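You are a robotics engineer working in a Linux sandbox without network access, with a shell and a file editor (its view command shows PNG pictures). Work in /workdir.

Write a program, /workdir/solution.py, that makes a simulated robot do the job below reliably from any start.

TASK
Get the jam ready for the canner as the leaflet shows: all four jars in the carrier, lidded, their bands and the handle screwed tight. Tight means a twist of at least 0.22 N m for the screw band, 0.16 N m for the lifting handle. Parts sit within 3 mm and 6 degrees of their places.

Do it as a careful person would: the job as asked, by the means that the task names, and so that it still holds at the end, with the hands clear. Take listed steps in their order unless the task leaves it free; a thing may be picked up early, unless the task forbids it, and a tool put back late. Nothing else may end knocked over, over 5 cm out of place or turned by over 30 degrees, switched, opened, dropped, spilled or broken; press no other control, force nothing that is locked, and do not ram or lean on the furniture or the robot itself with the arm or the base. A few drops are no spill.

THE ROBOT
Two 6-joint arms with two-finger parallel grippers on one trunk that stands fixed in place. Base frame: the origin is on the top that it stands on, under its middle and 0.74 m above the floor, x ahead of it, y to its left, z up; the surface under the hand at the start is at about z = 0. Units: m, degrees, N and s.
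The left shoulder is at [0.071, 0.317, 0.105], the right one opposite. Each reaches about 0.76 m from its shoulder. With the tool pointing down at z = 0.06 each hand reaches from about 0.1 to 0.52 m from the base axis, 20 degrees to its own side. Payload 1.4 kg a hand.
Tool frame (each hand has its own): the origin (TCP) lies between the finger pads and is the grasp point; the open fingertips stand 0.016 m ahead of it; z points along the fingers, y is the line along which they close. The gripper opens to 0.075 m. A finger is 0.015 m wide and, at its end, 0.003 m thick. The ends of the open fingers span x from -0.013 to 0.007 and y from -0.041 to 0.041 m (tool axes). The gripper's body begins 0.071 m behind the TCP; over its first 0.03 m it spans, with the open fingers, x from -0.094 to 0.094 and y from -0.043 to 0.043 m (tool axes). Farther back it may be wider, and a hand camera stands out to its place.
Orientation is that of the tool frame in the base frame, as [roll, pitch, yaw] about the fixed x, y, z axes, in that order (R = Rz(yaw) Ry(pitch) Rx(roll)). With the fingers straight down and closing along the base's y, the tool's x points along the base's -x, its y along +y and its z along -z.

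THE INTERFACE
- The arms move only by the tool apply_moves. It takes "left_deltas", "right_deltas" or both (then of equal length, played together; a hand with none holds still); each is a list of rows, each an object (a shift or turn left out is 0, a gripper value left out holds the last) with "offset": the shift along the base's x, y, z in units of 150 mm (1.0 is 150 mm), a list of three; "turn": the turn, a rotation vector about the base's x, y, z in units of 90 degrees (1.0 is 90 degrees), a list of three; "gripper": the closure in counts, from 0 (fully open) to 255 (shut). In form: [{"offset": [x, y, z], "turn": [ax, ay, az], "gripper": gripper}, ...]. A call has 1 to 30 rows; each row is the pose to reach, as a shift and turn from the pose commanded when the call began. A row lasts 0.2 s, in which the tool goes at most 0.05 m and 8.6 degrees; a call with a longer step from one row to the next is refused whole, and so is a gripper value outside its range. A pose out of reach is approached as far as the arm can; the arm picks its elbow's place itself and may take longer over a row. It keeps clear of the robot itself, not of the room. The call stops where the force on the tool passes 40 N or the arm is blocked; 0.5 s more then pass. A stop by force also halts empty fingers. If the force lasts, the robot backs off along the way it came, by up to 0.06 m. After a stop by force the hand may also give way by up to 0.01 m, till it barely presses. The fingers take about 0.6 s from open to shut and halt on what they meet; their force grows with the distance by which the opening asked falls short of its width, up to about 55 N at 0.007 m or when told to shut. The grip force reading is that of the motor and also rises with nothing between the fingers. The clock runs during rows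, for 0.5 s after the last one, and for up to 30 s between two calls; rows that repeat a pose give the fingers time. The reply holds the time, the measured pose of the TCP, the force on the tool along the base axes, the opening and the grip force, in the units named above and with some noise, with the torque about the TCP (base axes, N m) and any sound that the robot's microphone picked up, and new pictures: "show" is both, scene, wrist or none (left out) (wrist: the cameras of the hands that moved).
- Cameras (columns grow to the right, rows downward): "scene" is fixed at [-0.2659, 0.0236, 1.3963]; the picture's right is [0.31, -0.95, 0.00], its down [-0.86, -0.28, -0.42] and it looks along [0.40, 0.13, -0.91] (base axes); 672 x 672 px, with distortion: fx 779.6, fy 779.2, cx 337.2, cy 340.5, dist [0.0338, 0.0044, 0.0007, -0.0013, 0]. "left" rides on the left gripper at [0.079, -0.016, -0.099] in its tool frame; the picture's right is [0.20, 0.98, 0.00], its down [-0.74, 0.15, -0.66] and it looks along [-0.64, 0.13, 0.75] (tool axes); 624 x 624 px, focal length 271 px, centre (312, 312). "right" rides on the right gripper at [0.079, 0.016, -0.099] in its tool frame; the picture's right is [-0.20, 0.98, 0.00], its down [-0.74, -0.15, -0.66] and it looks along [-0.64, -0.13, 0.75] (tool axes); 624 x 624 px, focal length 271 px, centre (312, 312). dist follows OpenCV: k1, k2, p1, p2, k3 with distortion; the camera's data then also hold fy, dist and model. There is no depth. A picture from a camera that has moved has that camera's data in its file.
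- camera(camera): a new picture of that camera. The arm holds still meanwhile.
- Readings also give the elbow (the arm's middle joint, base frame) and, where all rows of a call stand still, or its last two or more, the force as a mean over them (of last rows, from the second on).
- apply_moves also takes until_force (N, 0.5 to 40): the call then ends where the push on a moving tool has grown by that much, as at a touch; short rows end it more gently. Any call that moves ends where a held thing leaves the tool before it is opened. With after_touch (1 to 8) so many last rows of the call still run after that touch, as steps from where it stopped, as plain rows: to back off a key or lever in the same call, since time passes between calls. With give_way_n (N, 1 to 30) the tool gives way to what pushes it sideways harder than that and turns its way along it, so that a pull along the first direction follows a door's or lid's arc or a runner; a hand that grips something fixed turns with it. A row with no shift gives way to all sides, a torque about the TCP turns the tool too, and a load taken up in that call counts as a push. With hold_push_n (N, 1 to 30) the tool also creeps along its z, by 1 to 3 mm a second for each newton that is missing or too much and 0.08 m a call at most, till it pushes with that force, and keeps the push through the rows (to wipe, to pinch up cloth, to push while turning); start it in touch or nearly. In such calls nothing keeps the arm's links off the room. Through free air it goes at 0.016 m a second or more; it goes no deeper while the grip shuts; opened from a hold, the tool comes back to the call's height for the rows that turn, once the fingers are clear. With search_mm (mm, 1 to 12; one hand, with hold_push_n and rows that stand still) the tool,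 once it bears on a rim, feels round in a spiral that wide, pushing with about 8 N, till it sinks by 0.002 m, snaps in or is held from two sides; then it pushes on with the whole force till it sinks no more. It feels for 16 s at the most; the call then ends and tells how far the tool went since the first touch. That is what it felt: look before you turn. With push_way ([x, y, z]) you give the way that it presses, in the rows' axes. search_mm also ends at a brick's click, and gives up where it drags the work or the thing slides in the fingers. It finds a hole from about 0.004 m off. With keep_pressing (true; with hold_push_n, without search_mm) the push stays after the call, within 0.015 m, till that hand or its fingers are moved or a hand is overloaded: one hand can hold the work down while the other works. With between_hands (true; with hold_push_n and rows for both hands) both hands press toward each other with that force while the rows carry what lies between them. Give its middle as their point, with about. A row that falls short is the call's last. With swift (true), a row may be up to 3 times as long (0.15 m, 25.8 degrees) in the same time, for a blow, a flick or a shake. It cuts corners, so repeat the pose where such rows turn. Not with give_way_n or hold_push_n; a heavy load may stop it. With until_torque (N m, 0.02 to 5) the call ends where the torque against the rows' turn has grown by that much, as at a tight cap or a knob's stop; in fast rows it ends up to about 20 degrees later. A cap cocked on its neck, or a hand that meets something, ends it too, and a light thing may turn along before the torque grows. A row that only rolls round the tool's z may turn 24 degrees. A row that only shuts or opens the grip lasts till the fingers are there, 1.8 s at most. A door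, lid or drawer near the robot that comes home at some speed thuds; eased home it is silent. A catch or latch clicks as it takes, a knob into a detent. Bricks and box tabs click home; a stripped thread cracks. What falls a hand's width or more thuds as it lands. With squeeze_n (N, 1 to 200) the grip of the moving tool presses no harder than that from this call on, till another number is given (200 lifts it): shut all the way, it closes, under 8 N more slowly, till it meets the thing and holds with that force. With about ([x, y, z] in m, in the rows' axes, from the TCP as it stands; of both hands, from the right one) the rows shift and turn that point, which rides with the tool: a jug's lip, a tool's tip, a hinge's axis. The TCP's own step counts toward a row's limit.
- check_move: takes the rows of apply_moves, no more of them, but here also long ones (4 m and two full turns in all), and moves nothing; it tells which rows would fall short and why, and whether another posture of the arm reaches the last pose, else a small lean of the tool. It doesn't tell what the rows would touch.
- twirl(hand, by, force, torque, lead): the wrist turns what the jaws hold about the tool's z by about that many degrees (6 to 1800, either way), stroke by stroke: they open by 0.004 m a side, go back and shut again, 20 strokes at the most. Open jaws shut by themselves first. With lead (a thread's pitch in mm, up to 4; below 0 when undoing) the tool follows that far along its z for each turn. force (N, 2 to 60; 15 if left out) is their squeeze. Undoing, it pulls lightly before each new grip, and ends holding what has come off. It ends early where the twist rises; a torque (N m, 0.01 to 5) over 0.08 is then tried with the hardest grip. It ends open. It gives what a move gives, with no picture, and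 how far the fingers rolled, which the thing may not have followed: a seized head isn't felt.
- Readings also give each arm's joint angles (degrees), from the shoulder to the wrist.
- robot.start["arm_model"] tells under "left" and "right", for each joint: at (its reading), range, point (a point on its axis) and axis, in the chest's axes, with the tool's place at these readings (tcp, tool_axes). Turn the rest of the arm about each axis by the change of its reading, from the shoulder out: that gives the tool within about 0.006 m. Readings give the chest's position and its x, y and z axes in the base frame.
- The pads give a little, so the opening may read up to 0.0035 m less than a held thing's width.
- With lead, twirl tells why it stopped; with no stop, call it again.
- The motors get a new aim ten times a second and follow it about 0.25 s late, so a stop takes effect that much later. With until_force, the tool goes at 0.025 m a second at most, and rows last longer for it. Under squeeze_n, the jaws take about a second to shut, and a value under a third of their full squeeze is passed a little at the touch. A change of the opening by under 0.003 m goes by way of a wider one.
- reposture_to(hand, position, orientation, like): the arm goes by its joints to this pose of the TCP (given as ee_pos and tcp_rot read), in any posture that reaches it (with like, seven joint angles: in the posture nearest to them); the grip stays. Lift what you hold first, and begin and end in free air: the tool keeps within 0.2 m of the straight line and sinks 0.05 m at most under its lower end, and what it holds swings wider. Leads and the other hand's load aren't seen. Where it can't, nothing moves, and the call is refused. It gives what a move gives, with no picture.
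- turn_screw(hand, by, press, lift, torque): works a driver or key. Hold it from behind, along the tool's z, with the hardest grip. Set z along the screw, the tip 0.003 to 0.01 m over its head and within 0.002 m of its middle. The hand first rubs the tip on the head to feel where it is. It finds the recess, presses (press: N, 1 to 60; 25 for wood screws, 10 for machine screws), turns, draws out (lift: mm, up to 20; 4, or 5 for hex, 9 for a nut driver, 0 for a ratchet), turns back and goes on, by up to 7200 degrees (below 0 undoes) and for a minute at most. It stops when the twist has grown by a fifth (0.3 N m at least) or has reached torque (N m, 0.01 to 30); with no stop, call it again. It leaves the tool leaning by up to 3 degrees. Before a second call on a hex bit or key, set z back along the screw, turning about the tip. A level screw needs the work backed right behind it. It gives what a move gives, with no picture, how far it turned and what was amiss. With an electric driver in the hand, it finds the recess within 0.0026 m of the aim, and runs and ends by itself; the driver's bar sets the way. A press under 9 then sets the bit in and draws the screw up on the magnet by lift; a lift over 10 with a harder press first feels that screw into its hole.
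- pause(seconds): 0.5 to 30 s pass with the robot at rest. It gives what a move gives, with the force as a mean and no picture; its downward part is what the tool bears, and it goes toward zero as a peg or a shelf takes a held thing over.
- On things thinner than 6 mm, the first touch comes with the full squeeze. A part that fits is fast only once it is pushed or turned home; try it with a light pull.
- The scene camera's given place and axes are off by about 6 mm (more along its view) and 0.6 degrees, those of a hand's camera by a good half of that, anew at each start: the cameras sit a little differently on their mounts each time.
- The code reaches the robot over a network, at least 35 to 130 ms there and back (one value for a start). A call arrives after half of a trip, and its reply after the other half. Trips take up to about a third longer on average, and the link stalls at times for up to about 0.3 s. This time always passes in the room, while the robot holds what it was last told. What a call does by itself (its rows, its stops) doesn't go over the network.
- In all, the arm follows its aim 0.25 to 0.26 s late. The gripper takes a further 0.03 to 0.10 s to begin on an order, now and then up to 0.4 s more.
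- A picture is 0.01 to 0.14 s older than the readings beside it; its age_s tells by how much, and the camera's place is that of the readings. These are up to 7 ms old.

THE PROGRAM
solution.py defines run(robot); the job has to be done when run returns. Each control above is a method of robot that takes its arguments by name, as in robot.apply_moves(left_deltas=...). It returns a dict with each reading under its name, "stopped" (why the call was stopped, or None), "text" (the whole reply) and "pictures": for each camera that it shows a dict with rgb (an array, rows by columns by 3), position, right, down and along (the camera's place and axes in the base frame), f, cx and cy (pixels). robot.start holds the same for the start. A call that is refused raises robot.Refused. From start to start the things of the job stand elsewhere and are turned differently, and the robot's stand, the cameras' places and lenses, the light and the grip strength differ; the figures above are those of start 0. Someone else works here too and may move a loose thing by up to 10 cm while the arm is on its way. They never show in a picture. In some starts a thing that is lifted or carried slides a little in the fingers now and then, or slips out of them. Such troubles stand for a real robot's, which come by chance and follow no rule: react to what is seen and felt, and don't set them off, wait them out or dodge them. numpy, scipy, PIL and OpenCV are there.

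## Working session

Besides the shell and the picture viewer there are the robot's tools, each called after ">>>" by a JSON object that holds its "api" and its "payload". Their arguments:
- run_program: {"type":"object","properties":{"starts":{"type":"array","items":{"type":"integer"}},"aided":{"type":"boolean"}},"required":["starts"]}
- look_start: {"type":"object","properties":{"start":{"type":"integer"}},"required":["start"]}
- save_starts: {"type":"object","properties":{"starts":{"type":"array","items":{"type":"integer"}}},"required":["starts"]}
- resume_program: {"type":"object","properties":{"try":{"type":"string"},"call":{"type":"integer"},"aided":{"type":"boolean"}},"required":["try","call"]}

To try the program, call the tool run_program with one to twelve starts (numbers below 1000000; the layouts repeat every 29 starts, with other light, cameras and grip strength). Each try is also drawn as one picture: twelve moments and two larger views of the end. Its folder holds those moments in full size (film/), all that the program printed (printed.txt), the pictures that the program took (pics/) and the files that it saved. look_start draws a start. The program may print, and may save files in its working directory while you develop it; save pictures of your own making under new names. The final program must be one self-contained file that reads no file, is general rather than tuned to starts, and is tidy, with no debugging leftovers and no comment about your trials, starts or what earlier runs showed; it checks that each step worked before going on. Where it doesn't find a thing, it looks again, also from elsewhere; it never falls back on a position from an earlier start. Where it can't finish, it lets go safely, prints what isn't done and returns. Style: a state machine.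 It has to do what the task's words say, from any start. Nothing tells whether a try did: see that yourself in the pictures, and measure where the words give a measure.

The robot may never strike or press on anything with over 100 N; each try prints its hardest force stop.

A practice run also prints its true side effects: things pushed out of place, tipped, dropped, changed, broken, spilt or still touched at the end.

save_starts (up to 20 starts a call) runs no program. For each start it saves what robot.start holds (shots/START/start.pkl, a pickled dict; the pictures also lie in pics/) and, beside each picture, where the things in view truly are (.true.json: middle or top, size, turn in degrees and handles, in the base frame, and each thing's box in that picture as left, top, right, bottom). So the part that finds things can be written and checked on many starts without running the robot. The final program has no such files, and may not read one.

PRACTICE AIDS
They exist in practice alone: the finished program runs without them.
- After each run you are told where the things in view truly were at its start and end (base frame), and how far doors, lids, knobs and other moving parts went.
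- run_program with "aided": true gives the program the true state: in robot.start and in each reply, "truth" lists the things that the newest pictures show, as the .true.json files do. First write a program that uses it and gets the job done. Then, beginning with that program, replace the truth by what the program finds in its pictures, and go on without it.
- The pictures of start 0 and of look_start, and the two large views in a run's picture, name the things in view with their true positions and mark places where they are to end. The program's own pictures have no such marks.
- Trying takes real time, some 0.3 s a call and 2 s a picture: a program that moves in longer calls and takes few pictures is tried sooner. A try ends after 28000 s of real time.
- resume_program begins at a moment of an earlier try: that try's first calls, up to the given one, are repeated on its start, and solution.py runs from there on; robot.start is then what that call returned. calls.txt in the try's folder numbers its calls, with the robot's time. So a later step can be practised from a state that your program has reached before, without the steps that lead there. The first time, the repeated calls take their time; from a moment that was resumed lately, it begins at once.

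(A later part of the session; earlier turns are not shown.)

>>> {"api": "run_program", "payload": {"starts": [91,63,98,48,67,57,65,53,51,46,59,42], "aided": true}}

```text
start 91: the program ran to its end; ended at 1020 s after 405 calls; force stops 0; side effects: none; picture: runs/035_start91/film.png
truly, at the start (base frame, m): jar carrier middle [0.267, 0.173, 0.013], turned -56.0 degrees; jam jar middle [0.271, 0.372, 0.035], turned -65.0 degrees; jar lid middle [0.385, -0.209, 0.008], turned 162.0 degrees; jam jar middle [0.177, 0.437, 0.035], turned 17.0 degrees; jar lid middle [0.436, -0.027, 0.008], turned -175.0 degrees; jam jar middle [0.106, 0.558, 0.035], turned -65.0 degrees; jar lid middle [0.261, -0.171, 0.008], turned 151.0 degrees; jam jar middle [0.39, 0.371, 0.035], turned 170.0 degrees; jar lid middle [0.058, 0.096, 0.008], turned -15.0 degrees; screw band middle [0.353, -0.081, 0.011], turned -72.0 degrees; screw band middle [0.021, -0.152, 0.011], turned -96.0 degrees; screw band middle [0.164, -0.315, 0.011], turned -117.0 degrees; screw band middle [0.221, -0.032, 0.011], turned 126.0 degrees; lifting handle middle [0.401, 0.584, 0.062], turned -158.0 degrees; leaflet middle [0.584, 0.252, 0.133], turned -84.0 degrees; handle holder middle [0.223, 0.59, 0.014], turned -90.0 degrees
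truly, at the end (base frame, m): jar carrier middle [0.267, 0.174, 0.013], turned -58.0 degrees; jam jar middle [0.253, 0.109, 0.04], turned -123.0 degrees; jar lid middle [0.28, 0.238, 0.077], turned -37.0 degrees; jam jar middle [0.281, 0.238, 0.04], turned -59.0 degrees; jar lid middle [0.33, 0.161, 0.077], turned -154.0 degrees; jam jar middle [0.202, 0.188, 0.04], turned -174.0 degrees; jar lid middle [0.253, 0.11, 0.077], turned 175.0 degrees; jam jar middle [0.331, 0.16, 0.04], turned 138.0 degrees; jar lid middle [0.201, 0.188, 0.077], turned 67.0 degrees; screw band middle [0.331, 0.16, 0.075], turned -127.0 degrees; screw band middle [0.021, -0.152, 0.011], turned -96.0 degrees; screw band middle [0.281, 0.238, 0.075], turned 27.0 degrees; screw band middle [0.253, 0.109, 0.075], turned 53.0 degrees; lifting handle middle [0.401, 0.584, 0.062], turned -158.0 degrees; handle holder middle [0.223, 0.59, 0.014], turned -90.0 degrees
approach: no clear route for the left arm
No band is in sight and within reach.
No band is in sight and within reach.
No band is in sight and within reach.
Not done: 1 band(s) not in place, 1 handle(s) not in place

start 63: the program ran to its end; ended at 1478 s after 632 calls; force stops 0; side effects: none; picture: runs/035_start63/film.png
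truly, at the start (base frame, m): jar carrier middle [0.413, 0.028, 0.013], turned -88.0 degrees; jam jar middle [0.215, 0.252, 0.035], turned -144.0 degrees; jar lid middle [0.223, 0.021, 0.008], turned -25.0 degrees; jam jar middle [0.197, 0.117, 0.035], turned -80.0 degrees; jar lid middle [0.152, -0.058, 0.008], turned -103.0 degrees; jam jar middle [0.37, 0.275, 0.035], turned 144.0 degrees; jar lid middle [0.562, -0.314, 0.008], turned -141.0 degrees; jam jar middle [0.466, 0.27, 0.035], turned -135.0 degrees; jar lid middle [0.269, -0.119, 0.008], turned 89.0 degrees; screw band middle [0.201, -0.461, 0.011], turned -147.0 degrees; screw band middle [0.245, -0.197, 0.011], turned -35.0 degrees; screw band middle [0.395, -0.29, 0.011], turned -61.0 degrees; screw band middle [0.388, -0.463, 0.011], turned 88.0 degrees; lifting handle middle [0.26, 0.375, 0.062], turned -93.0 degrees; handle holder middle [0.323, 0.44, 0.014], turned -90.0 degrees; leaflet middle [0.68, 0.146, 0.133], turned -87.0 degrees
truly, at the end (base frame, m): jar carrier middle [0.416, 0.03, 0.013], turned -89.0 degrees; jam jar middle [0.462, 0.078, 0.04], turned -134.0 degrees; jar lid middle [0.368, 0.076, 0.077], turned 66.0 degrees; jam jar middle [0.37, -0.017, 0.04], turned -15.0 degrees; jar lid middle [0.462, 0.078, 0.077], turned -4.0 degrees; jam jar middle [0.463, -0.015, 0.04], turned 86.0 degrees; jar lid middle [0.463, -0.015, 0.077], turned -78.0 degrees; jam jar middle [0.368, 0.076, 0.04], turned -99.0 degrees; jar lid middle [0.37, -0.017, 0.077], turned 152.0 degrees; screw band middle [0.462, 0.078, 0.075], turned -45.0 degrees; screw band middle [0.37, -0.017, 0.075], turned -61.0 degrees; screw band middle [0.368, 0.076, 0.075], turned -10.0 degrees; screw band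 middle [0.463, -0.015, 0.075], turned 79.0 degrees; lifting handle middle [0.416, 0.03, 0.08], turned -114.0 degrees; handle holder middle [0.323, 0.44, 0.014], turned -90.0 degrees
The jam is ready for the canner.

start 98: the program ran to its end; ended at 1518 s after 669 calls; force stops 0; side effects: none; picture: runs/035_start98/film.png
truly, at the start (base frame, m): jar carrier middle [0.435, 0.027, 0.013], turned -98.0 degrees; jam jar middle [0.351, 0.227, 0.035], turned 128.0 degrees; jar lid middle [0.2, -0.146, 0.008], turned 36.0 degrees; jam jar middle [0.232, 0.082, 0.035], turned -105.0 degrees; jar lid middle [0.31, -0.162, 0.008], turned 169.0 degrees; jam jar middle [0.194, 0.221, 0.035], turned -63.0 degrees; jar lid middle [0.389, -0.147, 0.008], turned 16.0 degrees; jar lid middle [0.492, -0.15, 0.008], turned -43.0 degrees; screw band middle [0.159, -0.006, 0.011], turned 119.0 degrees; screw band middle [0.28, -0.27, 0.011], turned -59.0 degrees; screw band middle [0.465, -0.246, 0.011], turned 25.0 degrees; screw band middle [0.275, -0.37, 0.011], turned 111.0 degrees; lifting handle middle [0.205, 0.408, 0.062], turned -83.0 degrees; handle holder middle [0.323, 0.49, 0.014], turned -90.0 degrees; leaflet middle [0.679, 0.065, 0.133], turned -92.0 degrees
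truly, at the end (base frame, m): jar carrier middle [0.437, 0.027, 0.013], turned -98.0 degrees; jam jar middle [0.385, -0.012, 0.04], turned -176.0 degrees; jar lid middle [0.385, -0.012, 0.077], turned 59.0 degrees; jam jar middle [0.397, 0.079, 0.04], turned -65.0 degrees; jar lid middle [0.397, 0.079, 0.077], turned -131.0 degrees; jam jar middle [0.489, 0.067, 0.04], turned -90.0 degrees; jar lid middle [0.477, -0.026, 0.077], turned -8.0 degrees; jam jar middle [0.478, -0.026, 0.04], turned 91.0 degrees; jar lid middle [0.489, 0.067, 0.077], turned 0.0 degrees; screw band middle [0.397, 0.079, 0.075], turned 99.0 degrees; screw band middle [0.385, -0.012, 0.075], turned -103.0 degrees; screw band middle [0.478, -0.026, 0.075], turned -78.0 degrees; screw band middle [0.489, 0.067, 0.075], turned 99.0 degrees; lifting handle middle [0.437, 0.027, 0.08], turned -158.0 degrees; handle holder middle [0.323, 0.49, 0.014], turned -90.0 degrees
approach: the jar isn't where it was
carry: the carrier isn't seen where it was
The jam is ready for the canner.

start 48: the program ran to its end; ended at 1388 s after 587 calls; force stops 1, the hardest at 40 N; side effects: none; picture: runs/035_start48/film.png
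truly, at the start (base frame, m): jar carrier middle [0.281, -0.192, 0.013], turned 107.0 degrees; jam jar middle [0.267, 0.02, 0.035], turned -83.0 degrees; jar lid middle [0.444, -0.387, 0.008], turned -84.0 degrees; jam jar middle [0.407, 0.063, 0.035], turned 31.0 degrees; jar lid middle [0.144, -0.369, 0.008], turned -134.0 degrees; jam jar middle [0.134, 0.073, 0.035], turned -165.0 degrees; jar lid middle [0.308, -0.399, 0.008], turned -66.0 degrees; jam jar middle [0.226, 0.122, 0.035], turned 78.0 degrees; jar lid middle [0.163, -0.513, 0.008], turned 38.0 degrees; screw band middle [0.16, -0.666, 0.011], turned 6.0 degrees; screw band middle [0.306, -0.523, 0.011], turned 60.0 degrees; screw band middle [0.393, -0.533, 0.011], turned -108.0 degrees; screw band middle [0.338, -0.646, 0.011], turned 42.0 degrees; lifting handle middle [0.071, -0.111, 0.062], turned -78.0 degrees; handle holder middle [0.323, 0.19, 0.014], turned -90.0 degrees; leaflet middle [0.645, -0.286, 0.133], turned -75.0 degrees
truly, at the end (base frame, m): jar carrier middle [0.281, -0.191, 0.013], turned 106.0 degrees; jam jar middle [0.314, -0.134, 0.04], turned -47.0 degrees; jar lid middle [0.338, -0.223, 0.077], turned 4.0 degrees; jam jar middle [0.225, -0.159, 0.04], turned 53.0 degrees; jar lid middle [0.314, -0.133, 0.077], turned 41.0 degrees; jam jar middle [0.338, -0.223, 0.04], turned -167.0 degrees; jar lid middle [0.248, -0.249, 0.077], turned 40.0 degrees; jam jar middle [0.249, -0.248, 0.04], turned 57.0 degrees; jar lid middle [0.225, -0.159, 0.077], turned -148.0 degrees; screw band middle [0.249, -0.248, 0.075], turned 66.0 degrees; screw band middle [0.338, -0.223, 0.075], turned 82.0 degrees; screw band middle [0.314, -0.134, 0.075], turned -81.0 degrees; screw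 band middle [0.225, -0.159, 0.075], turned 101.0 degrees; lifting handle middle [0.281, -0.191, 0.08], turned -179.0 degrees; handle holder middle [0.323, 0.19, 0.014], turned -90.0 degrees
tighten: the right arm was stopped: stopped in row 3 (right hand): the force on the tool passed its limit at 40 N (the readings are from after the stop); the commanded pose is now the measured one
The jam is ready for the canner.

start 67: the program ran to its end; ended at 1286 s after 561 calls; force stops 0; side effects: none; picture: runs/035_start67/film.png
truly, at the start (base frame, m): jar carrier middle [0.228, -0.172, 0.013], turned 94.0 degrees; jam jar middle [0.291, -0.009, 0.035], turned -26.0 degrees; jar lid middle [0.252, -0.414, 0.008], turned -65.0 degrees; jam jar middle [0.29, 0.086, 0.035], turned 37.0 degrees; jar lid middle [0.338, -0.469, 0.008], turned -163.0 degrees; jam jar middle [0.107, 0.117, 0.035], turned 85.0 degrees; jar lid middle [0.462, -0.309, 0.008], turned 85.0 degrees; jam jar middle [0.435, -0.016, 0.035], turned -47.0 degrees; jar lid middle [0.104, -0.423, 0.008], turned -26.0 degrees; screw band middle [0.367, -0.55, 0.011], turned -153.0 degrees; screw band middle [0.129, -0.607, 0.011], turned -30.0 degrees; screw band middle [0.506, -0.402, 0.011], turned -154.0 degrees; screw band middle [0.38, -0.707, 0.011], turned -105.0 degrees; lifting handle middle [0.199, 0.035, 0.062], turned 102.0 degrees; handle holder middle [0.323, 0.19, 0.014], turned -90.0 degrees
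truly, at the end (base frame, m): jar carrier middle [0.224, -0.17, 0.013], turned 92.0 degrees; jam jar middle [0.269, -0.123, 0.04], turned 29.0 degrees; jar lid middle [0.272, -0.215, 0.077], turned 54.0 degrees; jam jar middle [0.176, -0.125, 0.04], turned 97.0 degrees; jar lid middle [0.179, -0.219, 0.077], turned -54.0 degrees; jam jar middle [0.179, -0.219, 0.04], turned 57.0 degrees; jar lid middle [0.269, -0.123, 0.077], turned -154.0 degrees; jam jar middle [0.272, -0.215, 0.04], turned 4.0 degrees; jar lid middle [0.176, -0.126, 0.077], turned -175.0 degrees; screw band middle [0.272, -0.215, 0.075], turned -124.0 degrees; screw band middle [0.269, -0.123, 0.075], turned 67.0 degrees; screw band middle [0.176, -0.125, 0.075], turned -117.0 degrees; screw band middle [0.179, -0.219, 0.075], turned -61.0 degrees; lifting handle middle [0.224, -0.17, 0.08], turned 37.0 degrees; handle holder middle [0.323, 0.19, 0.014], turned -90.0 degrees
The jam is ready for the canner.

start 57: the program ran to its end; ended at 1334 s after 586 calls; force stops 1, the hardest at 40 N; side effects: none; picture: runs/035_start57/film.png
truly, at the start (base frame, m): jar carrier middle [0.264, 0.284, 0.013], turned 81.0 degrees; jam jar middle [0.28, 0.783, 0.035], turned 80.0 degrees; jar lid middle [0.26, 0.11, 0.008], turned -95.0 degrees; jam jar middle [0.37, 0.596, 0.035], turned -151.0 degrees; jar lid middle [0.378, -0.022, 0.008], turned -148.0 degrees; jam jar middle [0.462, 0.551, 0.035], turned 101.0 degrees; jar lid middle [0.286, 0.011, 0.008], turned 180.0 degrees; jam jar middle [0.208, 0.548, 0.035], turned 132.0 degrees; jar lid middle [0.465, 0.153, 0.008], turned 23.0 degrees; screw band middle [0.205, -0.076, 0.011], turned 179.0 degrees;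 screw band middle [0.165, 0.037, 0.011], turned -172.0 degrees; screw band middle [0.368, 0.112, 0.011], turned -176.0 degrees; screw band middle [0.215, -0.173, 0.011], turned -136.0 degrees; lifting handle middle [0.11, 0.531, 0.062], turned 19.0 degrees; leaflet middle [0.647, 0.219, 0.133], turned -98.0 degrees; handle holder middle [0.323, 0.69, 0.014], turned -90.0 degrees
truly, at the end (base frame, m): jar carrier middle [0.265, 0.285, 0.013], turned 81.0 degrees; jam jar middle [0.211, 0.245, 0.04], turned 1.0 degrees; jar lid middle [0.303, 0.232, 0.077], turned -3.0 degrees; jam jar middle [0.304, 0.232, 0.04], turned -143.0 degrees; jar lid middle [0.226, 0.338, 0.077], turned -26.0 degrees; jam jar middle [0.226, 0.338, 0.04], turned 159.0 degrees; jar lid middle [0.211, 0.245, 0.077], turned -72.0 degrees; jam jar middle [0.318, 0.323, 0.04], turned 130.0 degrees; jar lid middle [0.318, 0.324, 0.077], turned 98.0 degrees; screw band middle [0.211, 0.245, 0.076], turned -158.0 degrees; screw band middle [0.318, 0.323, 0.075], turned -146.0 degrees; screw band middle [0.304, 0.232, 0.075], turned 170.0 degrees; screw band middle [0.226, 0.338, 0.075], turned -143.0 degrees; lifting handle middle [0.265, 0.285, 0.08], turned -64.0 degrees; handle holder middle [0.323, 0.69, 0.014], turned -90.0 degrees
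tighten: the left arm was stopped: stopped in row 2 (left hand): the force on the tool passed its limit at 40 N (the readings are from after the stop); the commanded pose is now the measured one
tighten: it found no way there; nothing moved
tighten: the left arm was stopped: out of reach
tighten: the left arm was stopped: out of reach
tighten: the left arm was stopped: out of reach
tighten: the left arm was stopped: out of reach
tighten: the left arm was stopped: out of reach
tighten: the left arm was stopped: out of reach
tighten: the left arm was stopped: out of reach
Not done: a band may not sit right

start 65: the program ran to its end; ended at 1474 s after 635 calls; force stops 0; side effects: none; picture: runs/035_start65/film.png
truly, at the start (base frame, m): jar carrier middle [0.409, 0.103, 0.013], turned -82.0 degrees; jam jar middle [0.434, 0.41, 0.035], turned 97.0 degrees; jar lid middle [0.231, -0.268, 0.008], turned 132.0 degrees; jam jar middle [0.415, 0.534, 0.035], turned 36.0 degrees; jar lid middle [0.385, -0.071, 0.008], turned 154.0 degrees; jam jar middle [0.33, 0.322, 0.035], turned 174.0 degrees; jar lid middle [0.21, 0.023, 0.008], turned -10.0 degrees; jam jar middle [0.221, 0.377, 0.035], turned -87.0 degrees; jar lid middle [0.428, -0.163, 0.008], turned 67.0 degrees; screw band middle [0.26, -0.428, 0.011], turned -28.0 degrees; screw band middle [0.284, -0.062, 0.011], turned 1.0 degrees; screw band middle [0.308, -0.153, 0.011], turned -48.0 degrees; screw band middle [0.492, -0.365, 0.011], turned -21.0 degrees; lifting handle middle [0.432, 0.305, 0.062], turned 147.0 degrees; handle holder middle [0.323, 0.49, 0.014], turned -90.0 degrees; leaflet middle [0.681, 0.067, 0.133], turned -84.0 degrees
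truly, at the end (base frame, m): jar carrier middle [0.411, 0.103, 0.013], turned -82.0 degrees; jam jar middle [0.45, 0.155, 0.04], turned 128.0 degrees; jar lid middle [0.45, 0.155, 0.077], turned -16.0 degrees; jam jar middle [0.463, 0.063, 0.04], turned 13.0 degrees; jar lid middle [0.37, 0.052, 0.077], turned -125.0 degrees; jam jar middle [0.358, 0.144, 0.04], turned -141.0 degrees; jar lid middle [0.357, 0.144, 0.077], turned 83.0 degrees; jam jar middle [0.371, 0.051, 0.04], turned -111.0 degrees; jar lid middle [0.463, 0.063, 0.077], turned 176.0 degrees; screw band middle [0.45, 0.155, 0.075], turned 74.0 degrees; screw band middle [0.358, 0.144, 0.075], turned -8.0 degrees; screw band middle [0.371, 0.051, 0.075], turned -53.0 degrees; screw band middle [0.463, 0.063, 0.075], turned 16.0 degrees; lifting handle middle [0.411, 0.103, 0.08], turned 154.0 degrees; handle holder middle [0.323, 0.49, 0.014], turned -90.0 degrees
carry: the carrier isn't seen where it was
The jam is ready for the canner.

start 53: the program ran to its end; ended at 1498 s after 637 calls; force stops 0; side effects: none; picture: runs/035_start53/film.png
truly, at the start (base frame, m): jar carrier middle [0.417, 0.152, 0.013], turned -4.0 degrees; jam jar middle [0.427, 0.604, 0.035], turned 127.0 degrees; jar lid middle [0.217, 0.199, 0.008], turned -50.0 degrees; jam jar middle [0.323, 0.381, 0.035], turned 158.0 degrees; jar lid middle [0.252, -0.116, 0.008], turned -137.0 degrees; jam jar middle [0.506, 0.305, 0.035], turned -180.0 degrees; jar lid middle [0.185, 0.081, 0.008], turned 13.0 degrees; jam jar middle [0.502, 0.449, 0.035], turned -71.0 degrees; jar lid middle [0.326, -0.032, 0.008], turned -5.0 degrees; screw band middle [0.336, -0.109, 0.011], turned -83.0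 degrees; screw band middle [0.263, -0.441, 0.011], turned 23.0 degrees; screw band middle [0.488, -0.203, 0.011], turned 174.0 degrees; screw band middle [0.491, -0.116, 0.011], turned -119.0 degrees; lifting handle middle [0.215, 0.305, 0.062], turned 35.0 degrees; handle holder middle [0.323, 0.49, 0.014], turned -90.0 degrees; leaflet middle [0.701, 0.06, 0.133], turned -84.0 degrees
truly, at the end (base frame, m): jar carrier middle [0.419, 0.15, 0.013], turned -4.0 degrees; jar lid middle [0.375, 0.201, 0.077], turned -34.0 degrees; jam jar middle [0.469, 0.193, 0.04], turned 95.0 degrees; jar lid middle [0.462, 0.101, 0.077], turned -127.0 degrees; jam jar middle [0.375, 0.2, 0.04], turned -121.0 degrees; jar lid middle [0.369, 0.107, 0.077], turned 62.0 degrees; jam jar middle [0.462, 0.101, 0.04], turned -134.0 degrees; jar lid middle [0.468, 0.193, 0.077], turned -10.0 degrees; screw band middle [0.369, 0.107, 0.075], turned -125.0 degrees; screw band middle [0.462, 0.101, 0.075], turned 11.0 degrees; screw band middle [0.375, 0.2, 0.075], turned 173.0 degrees; screw band middle [0.469, 0.193, 0.075], turned -151.0 degrees; lifting handle middle [0.419, 0.15, 0.08], turned -3.0 degrees; handle holder middle [0.323, 0.49, 0.014], turned -90.0 degrees
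approach: the jar isn't where it was
carry: the carrier isn't seen where it was
The jam is ready for the canner.

start 51: the program ran to its end; ended at 1448 s after 619 calls; force stops 0; side effects: none; picture: runs/035_start51/film.png
truly, at the start (base frame, m): jar carrier middle [0.424, 0.19, 0.013], turned 16.0 degrees; jam jar middle [0.108, 0.436, 0.035], turned -52.0 degrees; jar lid middle [0.255, 0.154, 0.008], turned -179.0 degrees; jam jar middle [0.263, 0.382, 0.035], turned -149.0 degrees; jar lid middle [0.386, -0.286, 0.008], turned -27.0 degrees; jam jar middle [0.445, 0.503, 0.035], turned -79.0 degrees; jar lid middle [0.228, -0.163, 0.008], turned 172.0 degrees; jam jar middle [0.36, 0.478, 0.035], turned 113.0 degrees; jar lid middle [0.167, 0.313, 0.008], turned 27.0 degrees; screw band middle [0.231, -0.05, 0.011], turned -83.0 degrees; screw band middle [0.164, -0.344, 0.011], turned 11.0 degrees; screw band middle [0.427, -0.176, 0.011], turned 51.0 degrees; screw band middle [0.536, 0.005, 0.011], turned -102.0 degrees; lifting handle middle [0.398, 0.386, 0.062], turned -73.0 degrees; leaflet middle [0.687, 0.27, 0.133], turned -86.0 degrees; handle holder middle [0.323, 0.59, 0.014], turned -90.0 degrees
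truly, at the end (base frame, m): jar carrier middle [0.426, 0.192, 0.013], turned 15.0 degrees; jam jar middle [0.369, 0.225, 0.04], turned -41.0 degrees; jar lid middle [0.369, 0.225, 0.077], turned -137.0 degrees; jam jar middle [0.459, 0.249, 0.04], turned 156.0 degrees; jar lid middle [0.459, 0.249, 0.077], turned 65.0 degrees; jam jar middle [0.393, 0.134, 0.04], turned -126.0 degrees; jar lid middle [0.392, 0.135, 0.077], turned -129.0 degrees; jam jar middle [0.483, 0.159, 0.04], turned 109.0 degrees; jar lid middle [0.483, 0.159, 0.077], turned -12.0 degrees; screw band middle [0.393, 0.134, 0.075], turned -126.0 degrees; screw band middle [0.483, 0.159, 0.075], turned 154.0 degrees; screw band middle [0.369, 0.225, 0.075], turned 67.0 degrees; screw band middle [0.459, 0.249, 0.075], turned -126.0 degrees; lifting handle middle [0.426, 0.192, 0.08], turned -122.0 degrees; handle holder middle [0.323, 0.59, 0.014], turned -90.0 degrees
approach: the jar isn't where it was
The jam is ready for the canner.

start 46: the program ran to its end; ended at 1385 s after 597 calls; force stops 0; side effects: none; picture: runs/035_start46/film.png
truly, at the start (base frame, m): jar carrier middle [0.212, 0.051, 0.013], turned -72.0 degrees; jam jar middle [0.566, 0.27, 0.035], turned 6.0 degrees; jar lid middle [0.524, -0.376, 0.008], turned -60.0 degrees; jam jar middle [0.338, 0.245, 0.035], turned 23.0 degrees; jar lid middle [0.169, -0.26, 0.008], turned 131.0 degrees; jam jar middle [0.442, 0.108, 0.035], turned 28.0 degrees; jar lid middle [0.306, -0.207, 0.008], turned 147.0 degrees; jam jar middle [0.206, 0.431, 0.035], turned -5.0 degrees; jar lid middle [0.416, -0.34, 0.008], turned 166.0 degrees; screw band middle [0.455, -0.047, 0.011], turned -169.0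 degrees; screw band middle [0.316, -0.345, 0.011], turned -166.0 degrees; screw band middle [0.403, -0.153, 0.011], turned -155.0 degrees; screw band middle [0.157, -0.456, 0.011], turned -15.0 degrees; lifting handle middle [0.379, 0.427, 0.062], turned -57.0 degrees; handle holder middle [0.337, 0.41, 0.014], turned -64.0 degrees; leaflet middle [0.63, -0.097, 0.133], turned -84.0 degrees
truly, at the end (base frame, m): jar carrier middle [0.212, 0.053, 0.013], turned -74.0 degrees; jam jar middle [0.154, 0.084, 0.04], turned -12.0 degrees; jar lid middle [0.154, 0.083, 0.077], turned 55.0 degrees; jam jar middle [0.27, 0.021, 0.04], turned 40.0 degrees; jar lid middle [0.243, 0.111, 0.077], turned -125.0 degrees; jam jar middle [0.18, -0.005, 0.04], turned 38.0 degrees; jar lid middle [0.18, -0.005, 0.077], turned -113.0 degrees; jam jar middle [0.244, 0.111, 0.04], turned -86.0 degrees; jar lid middle [0.27, 0.021, 0.077], turned -73.0 degrees; screw band middle [0.154, 0.084, 0.075], turned 155.0 degrees; screw band middle [0.18, -0.005, 0.075], turned -133.0 degrees; screw band middle [0.27, 0.021, 0.075], turned -160.0 degrees; screw band middle [0.244, 0.111, 0.075], turned 70.0 degrees; lifting handle middle [0.212, 0.053, 0.08], turned 157.0 degrees; handle holder middle [0.336, 0.41, 0.014], turned -64.0 degrees
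tighten: the right arm was stopped: out of reach
tighten: the right arm was stopped: out of reach
tighten: the right arm was stopped: out of reach
tighten: the right arm was stopped: out of reach
The jam is ready for the canner.

start 59: the program ran to its end; ended at 1394 s after 608 calls; force stops 2, the hardest at 41 N; side effects: none; picture: runs/035_start59/film.png
truly, at the start (base frame, m): jar carrier middle [0.199, 0.081, 0.013], turned 94.0 degrees; jam jar middle [0.175, 0.416, 0.035], turned -60.0 degrees; jar lid middle [0.263, -0.276, 0.008], turned 14.0 degrees; jam jar middle [0.293, 0.392, 0.035], turned -15.0 degrees; jar lid middle [0.27, -0.147, 0.008], turned 163.0 degrees; jam jar middle [0.415, 0.145, 0.035], turned 8.0 degrees; jar lid middle [0.48, -0.1, 0.008], turned 115.0 degrees; jam jar middle [0.422, 0.274, 0.035], turned -135.0 degrees; jar lid middle [0.266, -0.396, 0.008], turned 154.0 degrees; screw band middle [0.391, -0.122, 0.011], turned 80.0 degrees; screw band middle [0.453, -0.392, 0.011], turned -47.0 degrees; screw band middle [0.36, -0.2, 0.011], turned 87.0 degrees; screw band middle [0.193, -0.181, 0.011], turned -101.0 degrees; lifting handle middle [0.189, 0.324, 0.062], turned 79.0 degrees; handle holder middle [0.323, 0.49, 0.014], turned -90.0 degrees; leaflet middle [0.661, 0.024, 0.133], turned -93.0 degrees
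truly, at the end (base frame, m): jar carrier middle [0.2, 0.083, 0.013], turned 94.0 degrees; jam jar middle [0.151, 0.127, 0.04], turned -58.0 degrees; jar lid middle [0.249, 0.039, 0.077], turned 79.0 degrees; jam jar middle [0.243, 0.133, 0.04], turned 48.0 degrees; jar lid middle [0.157, 0.034, 0.077], turned 164.0 degrees; jam jar middle [0.25, 0.04, 0.04], turned -11.0 degrees; jar lid middle [0.243, 0.133, 0.077], turned -114.0 degrees; jam jar middle [0.158, 0.034, 0.04], turned 119.0 degrees; jar lid middle [0.151, 0.127, 0.077], turned -44.0 degrees; screw band middle [0.25, 0.04, 0.075], turned 27.0 degrees; screw band middle [0.151, 0.127, 0.075], turned 6.0 degrees; screw band middle [0.243, 0.133, 0.075], turned 133.0 degrees; screw band middle [0.158, 0.034, 0.075], turned 154.0 degrees; lifting handle middle [0.2, 0.083, 0.08], turned -39.0 degrees; handle holder middle [0.323, 0.49, 0.014], turned -90.0 degrees
approach: the lid isn't where it was
tighten: the right arm was stopped: stopped in row 3 (right hand): the force on the tool passed its limit at 41 N (the readings are from after the stop); the commanded pose is now the measured one
tighten: the left arm was stopped: stopped in row 3 (left hand): the force on the tool passed its limit at 40 N (the readings are from after the stop); the commanded pose is now the measured one
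The jam is ready for the canner.

start 42: the program ran to its end; ended at 1404 s after 619 calls; force stops 0; side effects: none; picture: runs/035_start42/film.png
truly, at the start (base frame, m): jar carrier middle [0.355, 0.342, 0.013], turned -98.0 degrees; jam jar middle [0.09, 0.524, 0.035], turned 121.0 degrees; jar lid middle [0.337, 0.154, 0.008], turned -137.0 degrees; jam jar middle [0.22, 0.64, 0.035], turned -147.0 degrees; jar lid middle [0.408, -0.195, 0.008], turned -143.0 degrees; jam jar middle [0.455, 0.603, 0.035], turned -88.0 degrees; jar lid middle [0.129, 0.229, 0.008], turned -3.0 degrees; jam jar middle [0.359, 0.504, 0.035], turned 1.0 degrees; jar lid middle [0.431, 0.028, 0.008], turned 179.0 degrees; screw band middle [0.334, -0.044, 0.011], turned 63.0 degrees; screw band middle [0.087, 0.074, 0.011], turned 45.0 degrees; screw band middle [0.493, 0.13, 0.011], turned -137.0 degrees; screw band middle [0.493, -0.105, 0.011], turned -116.0 degrees; lifting handle middle [0.282, 0.533, 0.062], turned 31.0 degrees; leaflet middle [0.71, 0.271, 0.133], turned -86.0 degrees; handle holder middle [0.323, 0.69, 0.014], turned -90.0 degrees
truly, at the end (base frame, m): jar carrier middle [0.356, 0.34, 0.013], turned -98.0 degrees; jam jar middle [0.408, 0.379, 0.04], turned 161.0 degrees; jar lid middle [0.395, 0.288, 0.077], turned -51.0 degrees; jam jar middle [0.316, 0.392, 0.04], turned -88.0 degrees; jar lid middle [0.317, 0.392, 0.077], turned 89.0 degrees; jam jar middle [0.304, 0.3, 0.04], turned -60.0 degrees; jar lid middle [0.408, 0.379, 0.077], turned -149.0 degrees; jam jar middle [0.395, 0.287, 0.04], turned 35.0 degrees; jar lid middle [0.303, 0.3, 0.077], turned -80.0 degrees; screw band middle [0.304, 0.3, 0.075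], turned 84.0 degrees; screw band middle [0.408, 0.379, 0.075], turned 154.0 degrees; screw band middle [0.395, 0.287, 0.075], turned -155.0 degrees; screw band middle [0.316, 0.392, 0.075], turned 0.0 degrees; lifting handle middle [0.356, 0.34, 0.08], turned 27.0 degrees; handle holder middle [0.323, 0.69, 0.014], turned -90.0 degrees
grasp: the left arm was stopped: out of reach
grasp: the left arm was stopped: out of reach
The jam is ready for the canner.
```

```bash
cd /workdir; grep -v settle runs/035_start91/out.txt | tail -22 | cut -c1-330; echo ------; grep -v settle runs/035_start57/out.txt | grep -n -B8 -A40 "passed its limit" | cut -c1-330 | head -70
```

```text
[384 956s] regrip turned 430 w 0.0502 
    text 392 ['taken']
[393 967s] tighten turned 480 w 0.0502 [430 20/10 M-0.06 z-11] [440 32/21 M0.03 z-13] [450 30/20 M0.00 z-13] [460 29/21 M0.16 z-13] [470 30/21 M0.32 z-13] [480 27/19 M0.27 z-11] [480 24/3 M0.13 z-11] yaw 29.0 below -58.0 diff 87.0 car (array([267., 174.]), -57.0) jar (array([0.3, 0.4, 5. ]), 0) gaps [-0.4  4.1  3.3 -2.3 -2.2 -1.
[395 970s] release 
[396 972s] check share None measured (array([-0.7, -0.2,  0.6]), False) true (array([-0.8, -0.3, -0.5]), 0) yaw 27.0 below -59.0 diff 86.0
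!! No band is in sight and within reach.
[396 972s] choose 
[400 992s] survey 
   l [-0.4  0.7 -0.8  0.7  0.8  3.5] [ 0.2  1.2 -0.4 -1.5  2.6 -3.7] sd [0.3 0.1 0.1 0.1 0.  0.2] [3.4 2.7 0.7 0.2 0.4 0.5]
   r [ 0.2  1.1 -0.5 -0.5 -0.6 -0.7] [ 0.5  0.1 -3.   3.2  3.4 -9. ] sd [0.3 0.2 0.3 0.3 0.1 0.3] [2.8 2.7 1.3 0.6 0.6 1. ]
   missing 0 n 2 C [267.5 175.1   0. ] leaflet (array([492., 240.,   0.]), np.float64(5.0))
!! No band is in sight and within reach.
[400 992s] choose 
[404 1013s] survey 
   l [-0.4  0.7 -0.8  0.7  0.8  3.4] [ 0.3  1.1 -0.3 -1.5  2.6 -3.7] sd [0.3 0.1 0.1 0.1 0.  0.2] [3.4 2.7 0.8 0.2 0.4 0.5]
   r [ 0.2  1.1 -0.5 -0.5 -0.6 -0.7] [ 0.6  0.1 -3.   3.2  3.4 -9. ] sd [0.3 0.2 0.3 0.3 0.1 0.3] [2.8 2.6 1.3 0.6 0.6 1. ]
   missing 0 n 2 C [267.5 175.2   0. ] leaflet (array([492., 240.,   0.]), np.float64(5.0))
!! No band is in sight and within reach.
[404 1013s] choose 
[405 1020s] finish 
!! Not done: 1 band(s) not in place, 1 handle(s) not in place
END calls 405 time 1020.5 cpu 89.597080027
------
105-[266 702s] tug None
106-[270 711s] regrip turned 180 w 0.0499 
107-[274 722s] screw turned 340 w 0.0499 [180 18/1 M-0.05 z-4] [340 16/2 M0.06 z-7]
108-[274 722s] tug None
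109-[277 728s] regrip turned 340 w 0.0504 
110-    text 289 ['taken']
111-[290 744s] tighten turned 430 w 0.0504 [340 22/8 M-0.13 z-11] [350 28/22 M-0.01 z-12] [360 31/21 M0.03 z-12] [370 30/22 M0.01 z-12] [380 32/21 M0.03 z-13] [390 29/21 M0.01 z-12] [400 28/22 M0.04 z-10] [410 28/22 M0.03 z-11] [420 28/23 M0.00 z-11] [430 28/23 M0.02 z-10] [430 18/1 M0.06 z-9] yaw -78.0 below 164.0 diff 118.0 ca
112-[293 750s] regrip turned 430 w 0.0504 
113:    text 299 ['stops so far: 1, the hardest at 40 N', 'stopped in row 2 (left hand): the force on the tool passed its limit at 40 N (the readings are from after the stop); the commanded pose is now the measured one']
114:!! tighten: the left arm was stopped: stopped in row 2 (left hand): the force on the tool passed its limit at 40 N (the readings are from after the stop); the commanded pose is now the measured one
115-[301 759s] recover -> tighten
116-    text 307 ['taken']
117-[308 768s] tighten turned 498 w 0.0504 [430 19/11 M-0.13 z-12] [440 29/19 M0.04 z-14] [450 29/20 M0.04 z-14] [460 31/21 M0.07 z-14] [470 33/22 M0.32 z-14] [468 19/11 M-0.11 z-11] [478 27/22 M0.29 z-14] [488 28/21 M0.32 z-12] [498 28/20 M0.34 z-12] [498 21/2 M0.15 z-12] yaw -145.0 below 132.0 diff 83.0 car (array([265., 286.]
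118-[310 770s] release 
119-[311 772s] check share None measured (array([-0.4, -0.6,  0.1]), False) true (array([-1.4, -0.8, -0.5]), 0) yaw -146.0 below 130.0 diff 84.0
120-[311 772s] choose === band left lean 8 from [208.  -73.4] r402 roll 50 to 2 [215.8 250.2] r164 roll 30 stroke [ 90.  10.  50. -10.] -21.5 cost 1.0
121-[315 786s] approach seen-true [ 3.1  2.6 -0.5]
122-[318 793s] grasp 
123-[319 795s] lift w 0.0506 grip [ 0.  -0.1  7.3] tilt [ 0.1 -0.1] sd [0.6 0.2 0.9] held True abs [3.1 2.3 0.1] truetilt 0
124-[321 803s] carry w 0.0506 grip [-0.2 -0.1  7.1] tilt [-0.1 -0.3] sd [0.5 0.1 0.8] held True REL [ 0.9 -0.2  0.8] dots True car True truetilt 0
125-[324 807s] place off [-0.8  0.1  0.4] F [-0.2 -0.9  6.8] -> engage
126-[326 811s] engage turned 0 w 0.0501 
127-[329 819s] screw turned 80 w 0.0501 [0 18/3 M-0.08 z-1] [80 16/1 M0.05 z-2]
128-[329 819s] tug None
129-[332 825s] regrip turned 80 w 0.0504 
130-[335 832s] screw turned 160 w 0.0504 [80 17/2 M-0.08 z-3] [160 15/2 M0.07 z-5]
131-[335 832s] tug None
132-[338 838s] regrip turned 160 w 0.0501 
133-[341 845s] screw turned 240 w 0.0501 [160 18/1 M-0.07 z-4] [240 18/1 M0.05 z-5]
134-[341 845s] tug None
135-[344 851s] regrip turned 240 w 0.0504 
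136-[347 858s] screw turned 320 w 0.0504 [240 19/2 M-0.08 z-5] [320 18/2 M0.06 z-6]
137-[347 858s] tug None
138-[350 864s] regrip turned 320 w 0.0504 
139-[353 870s] screw turned 370 w 0.0504 [320 19/2 M-0.08 z-5] [370 16/2 M0.10 z-7]
140-[353 870s] tug None
141-[356 874s] regrip turned 370 w 0.0504 
142-    text 364 ["left hand out of reach, approached as far as the arm can: row 1 (row 1: the arm would meet the robot's body; short by 0.003 m and 1.0 degrees)", 'stops so far: 1, the hardest at 40 N']
143-!! tighten: it found no way there; nothing moved
144-[365 883s] recover -> tighten
145-    text 366 ["left hand out of reach, approached as far as the arm can: row 1 (row 1: the arm would meet the robot's body; short by 0.003 m and 0.0 degrees)", 'stops so far: 1, the hardest at 40 N']
146-!! tighten: the left arm was stopped: out of reach
147-[368 886s] recover -> tighten
148-    text 369 ["left hand out of reach, approached as far as the arm can: row 2 (row 2: the arm would meet the robot's body; short by 0.008 m and 2.0 degrees)", 'stops so far: 1, the hardest at 40 N']
149-!! tighten: the left arm was stopped: out of reach
150-[371 889s] recover -> tighten
151-    text 372 ["left hand out of reach, approached as far as the arm can: row 3 (row 3: the arm would meet the robot's body; short by 0.014 m and 4.0 degrees)", 'stops so far: 1, the hardest at 40 N']
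152-!! tighten: the left arm was stopped: out of reach
153-[374 892s] recover -> tighten
154-    text 375 ["left hand out of reach, approached as far as the arm can: row 3 (row 3: the arm would meet the robot's body; short by 0.009 m and 3.0 degrees)", 'stops so far: 1, the hardest at 40 N']
```

```bash
cd /workdir; grep -v settle runs/035_start46/out.txt | grep -B10 -A12 "out of reach" | cut -c1-300 | head -60; echo -----; grep -v settle runs/035_start42/out.txt | grep -B4 -A6 "out of reach" | cut -c1-300; echo ----; for s in 48 59; do grep -v settle runs/035_start$s/out.txt | grep -B3 -A4 "text.*passed its limit" | cut -c1-300; done
```

```text
[267 705s] lift w 0.0508 grip [-0.4  0.2  7.9] tilt [-0.1 -0.1] sd [0.6 0.2 1. ] held True abs [ 1.2 -1.6  0.4] truetilt 1
[269 713s] carry w 0.0508 grip [-0.6  0.2  8.1] tilt [-0.2 -0.2] sd [0.5 0.2 0.9] held True REL [ 1.1 -0.1  0.4] dots True car True truetilt 1
[273 719s] place off [-0.9 -0.3 -0.8] F [ 1.  -0.8  7.9] -> engage
[275 725s] engage turned 0 w 0.0503 
[279 737s] screw turned 180 w 0.0503 [0 16/1 M-0.06 z-2] [180 17/2 M0.07 z-5]
[279 737s] tug None
[283 746s] regrip turned 180 w 0.0505 
[287 758s] screw turned 340 w 0.0505 [180 22/2 M-0.10 z-4] [340 18/3 M0.09 z-6]
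[287 758s] tug None
[290 764s] regrip turned 340 w 0.0503 
    text 294 ["right hand out of reach, approached as far as the arm can: row 2 (row 2: the arm would meet the robot's body; short by 0.004 m and 1.0 degrees)"]
!! tighten: the right arm was stopped: out of reach
[296 771s] recover -> tighten
    text 298 ["right hand out of reach, approached as far as the arm can: row 3 (row 3: the arm would meet the robot's body; short by 0.01 m and 3.0 degrees)"]
!! tighten: the right arm was stopped: out of reach
[300 776s] recover -> tighten
    text 302 ["right hand out of reach, approached as far as the arm can: row 3 (row 3: the arm would meet the robot's body; short by 0.006 m and 2.0 degrees)"]
!! tighten: the right arm was stopped: out of reach
[304 780s] recover -> tighten
    text 312 ['taken']
[313 791s] tighten turned 428 w 0.0503 [340 20/10 M-0.09 z-7] [350 27/21 M0.11 z-11] [360 29/21 M0.07 z-11] [364 20/12 M-0.06 z-8] [371 22/12 M-0.10 z-7] [378 21/11 M-0.08 z-7] [388 26/17 M0.08 z-11] [398 27/16 M0.06 z-10] [408 28/20 M0.06 z-10] [418 28/19 M0.07 z-10] [428 28/19 M0.03 z-10] [428 22/
[316 797s] regrip turned 428 w 0.0502 
    text 322 ["right hand out of reach, approached as far as the arm can: row 1 (row 1: the arm would meet the robot's body; short by 0.008 m and 2.0 degrees)"]
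!! tighten: the right arm was stopped: out of reach
[324 806s] recover -> tighten
    text 330 ['taken']
[331 814s] tighten turned 497 w 0.0503 [428 22/8 M-0.07 z-9] [438 26/18 M0.02 z-13] [448 28/17 M0.03 z-13] [458 33/15 M0.08 z-13] [468 32/16 M0.33 z-13] [467 21/10 M-0.09 z-9] [477 26/18 M0.31 z-13] [487 30/17 M0.31 z-12] [497 28/16 M0.34 z-11] [497 23/1 M0.18 z-11] yaw -133.0 below 38.0 diff 189.0 
[333 817s] release 
[334 819s] check share None measured (array([ 0.3, -0.3, -0.7]), False) true (array([-0. , -0.7, -0.5]), 0) yaw -132.0 below 38.0 diff 190.0
[334 819s] choose === band right lean 22 from [454.8 -46.2] r469 roll 50 to 1 [149.9  81.4] r392 roll 50 stroke [ 90. -20.  60. -20.] -21.5 cost 0.7
[338 833s] approach seen-true [-0.6 -0.4 -0.5]
[344 845s] grasp 
[345 848s] lift w 0.0508 grip [-0.9  0.   7. ] tilt [ 0.1 -0.8] sd [0.6 0.2 1. ] held True abs [-0.9 -0.1 -0.6] truetilt 1
[347 855s] carry w 0.0508 grip [-1.4 -0.   7.5] tilt [ 0.3 -1.1] sd [0.5 0.1 0.9] held True REL [ 0.5 -0.2 -0.5] dots True car True truetilt 0
[350 860s] place off [ 0.7 -0.9 -1.1] F [-0.3  2.6  3.6] -> engage
[352 863s] engage turned 0 w 0.0503 
-----
[331 792s] release 
[332 795s] check share None measured (array([-0.2, -0.6,  1.1]), False) true (array([ 0.7, -0.3, -0.5]), 0) yaw 84.0 below -59.0 diff 143.0
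[332 795s] choose === band left lean 15 from [87.6 76.4] r225 roll 20 to 1 [318.1 395.9] r275 roll 0 stroke [ 90. -90.  50. -40.] -21.5 cost 0.0
[336 808s] approach seen-true [ 0.2  1.5 -0.5]
    text 338 ["left hand out of reach, approached as far as the arm can: row 2 (row 2: the arm would meet the robot's body; short by 0.003 m and 0.0 degrees)"]
!! grasp: the left arm was stopped: out of reach
[344 822s] recover -> choose
[344 822s] choose === band left lean 22 from [87.5 76.6] r225 roll 30 to 0 [410.2 381.8] r360 roll 50 stroke [ 90. -90.  20. -60.] 21.5 cost 0.0
[347 833s] approach seen-true [ 0.2  1.8 -0.5]
    text 349 ["left hand out of reach, approached as far as the arm can: row 4 (row 4: the arm would meet the robot's body; short by 0.004 m and 0.0 degrees)"]
!! grasp: the left arm was stopped: out of reach
[356 850s] recover -> choose
[356 850s] choose === band left lean 29 from [87.4 76.2] r226 roll -50 to 0 [410.2 381.8] r360 roll -50 stroke [ 90. -90.  60. -10.] -21.5 cost 0.3
[359 860s] approach seen-true [ 1.5  2.6 -0.5]
[362 866s] grasp 
[363 868s] lift w 0.0511 grip [-1.6 -0.1  8.7] tilt [ 0.1 -0.8] sd [0.5 0.1 0.9] held True abs [ 1.5  1.6 -1.5] truetilt 0
[365 877s] carry w 0.0511 grip [-1.6 -0.1  9.1] tilt [ 0.2 -0.5] sd [0.4 0.1 0.8] held True REL [ 0.3  0.5 -0.3] dots True car True truetilt 1
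----
[435 1086s] screw turned 360 w 0.05 [180 19/1 M-0.03 z-6] [360 18/3 M0.06 z-10]
[435 1086s] tug None
[438 1092s] regrip turned 360 w 0.0504 
    text 440 ['stops so far: 1, the hardest at 40 N', 'stopped in row 3 (right hand): the force on the tool passed its limit at 40 N (the readings are from after the stop); the commanded pose is now the measured one']
!! tighten: the right arm was stopped: stopped in row 3 (right hand): the force on the tool passed its limit at 40 N (the readings are from after the stop); the commanded pose is now the measured one
[442 1097s] recover -> tug
[442 1097s] tug None
[445 1100s] regrip turned 368 w 0.05 [360 22/11 M-0.08 z-10]
    text 304 ['taken']
[305 770s] tighten turned 430 w 0.0502 [350 22/13 M0.03 z-7] [360 29/17 M0.16 z-7] [370 28/17 M0.22 z-9] [380 27/17 M0.22 z-11] [390 32/18 M0.24 z-14] [400 33/19 M0.22 z-14] [410 31/20 M0.24 z-15] [420 30/19 M0.19 z-16] [430 30/18 M0.22 z-16] [430 28/2 M0.05 z-15] yaw -99.0 below -167.0 diff 68.0 ca
[308 776s] regrip turned 430 w 0.0506 
    text 315 ['stops so far: 1, the hardest at 41 N', 'stopped in row 3 (right hand): the force on the tool passed its limit at 41 N (the readings are from after the stop); the commanded pose is now the measured one']
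!! tighten: the right arm was stopped: stopped in row 3 (right hand): the force on the tool passed its limit at 41 N (the readings are from after the stop); the commanded pose is now the measured one
[317 787s] recover -> tighten
    text 322 ['taken']
[323 794s] tighten turned 506 w 0.0502 [430 23/13 M0.00 z-7] [440 28/18 M0.15 z-8] [450 26/17 M0.19 z-8] [460 27/18 M0.30 z-12] [470 31/17 M0.48 z-14] [480 33/17 M0.46 z-14] [486 21/10 M0.07 z-9] [496 27/17 M0.45 z-14] [506 29/18 M0.49 z-15] [506 25/1 M0.21 z-12] yaw -174.0 below 151.0 diff 35.0 car
--
[383 940s] screw turned 350 w 0.0502 [180 20/2 M-0.05 z-5] [350 19/1 M0.04 z-8]
[383 940s] tug None
[386 947s] regrip turned 350 w 0.0502 
    text 391 ['stops so far: 2, the hardest at 41 N', 'stopped in row 3 (left hand): the force on the tool passed its limit at 40 N (the readings are from after the stop); the commanded pose is now the measured one']
!! tighten: the left arm was stopped: stopped in row 3 (left hand): the force on the tool passed its limit at 40 N (the readings are from after the stop); the commanded pose is now the measured one
[393 955s] recover -> tighten
    text 400 ['taken']
[401 965s] tighten turned 429 w 0.0502 [350 20/10 M-0.10 z-10] [360 29/21 M0.08 z-13] [370 31/22 M0.09 z-13] [380 30/21 M0.07 z-14] [389 20/10 M0.00 z-10] [399 26/19 M0.08 z-11] [409 26/18 M0.05 z-12] [419 27/21 M0.03 z-12] [429 26/22 M0.06 z-12] [429 22/2 M0.05 z-12] yaw -167.0 below 77.0 diff 116.
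```

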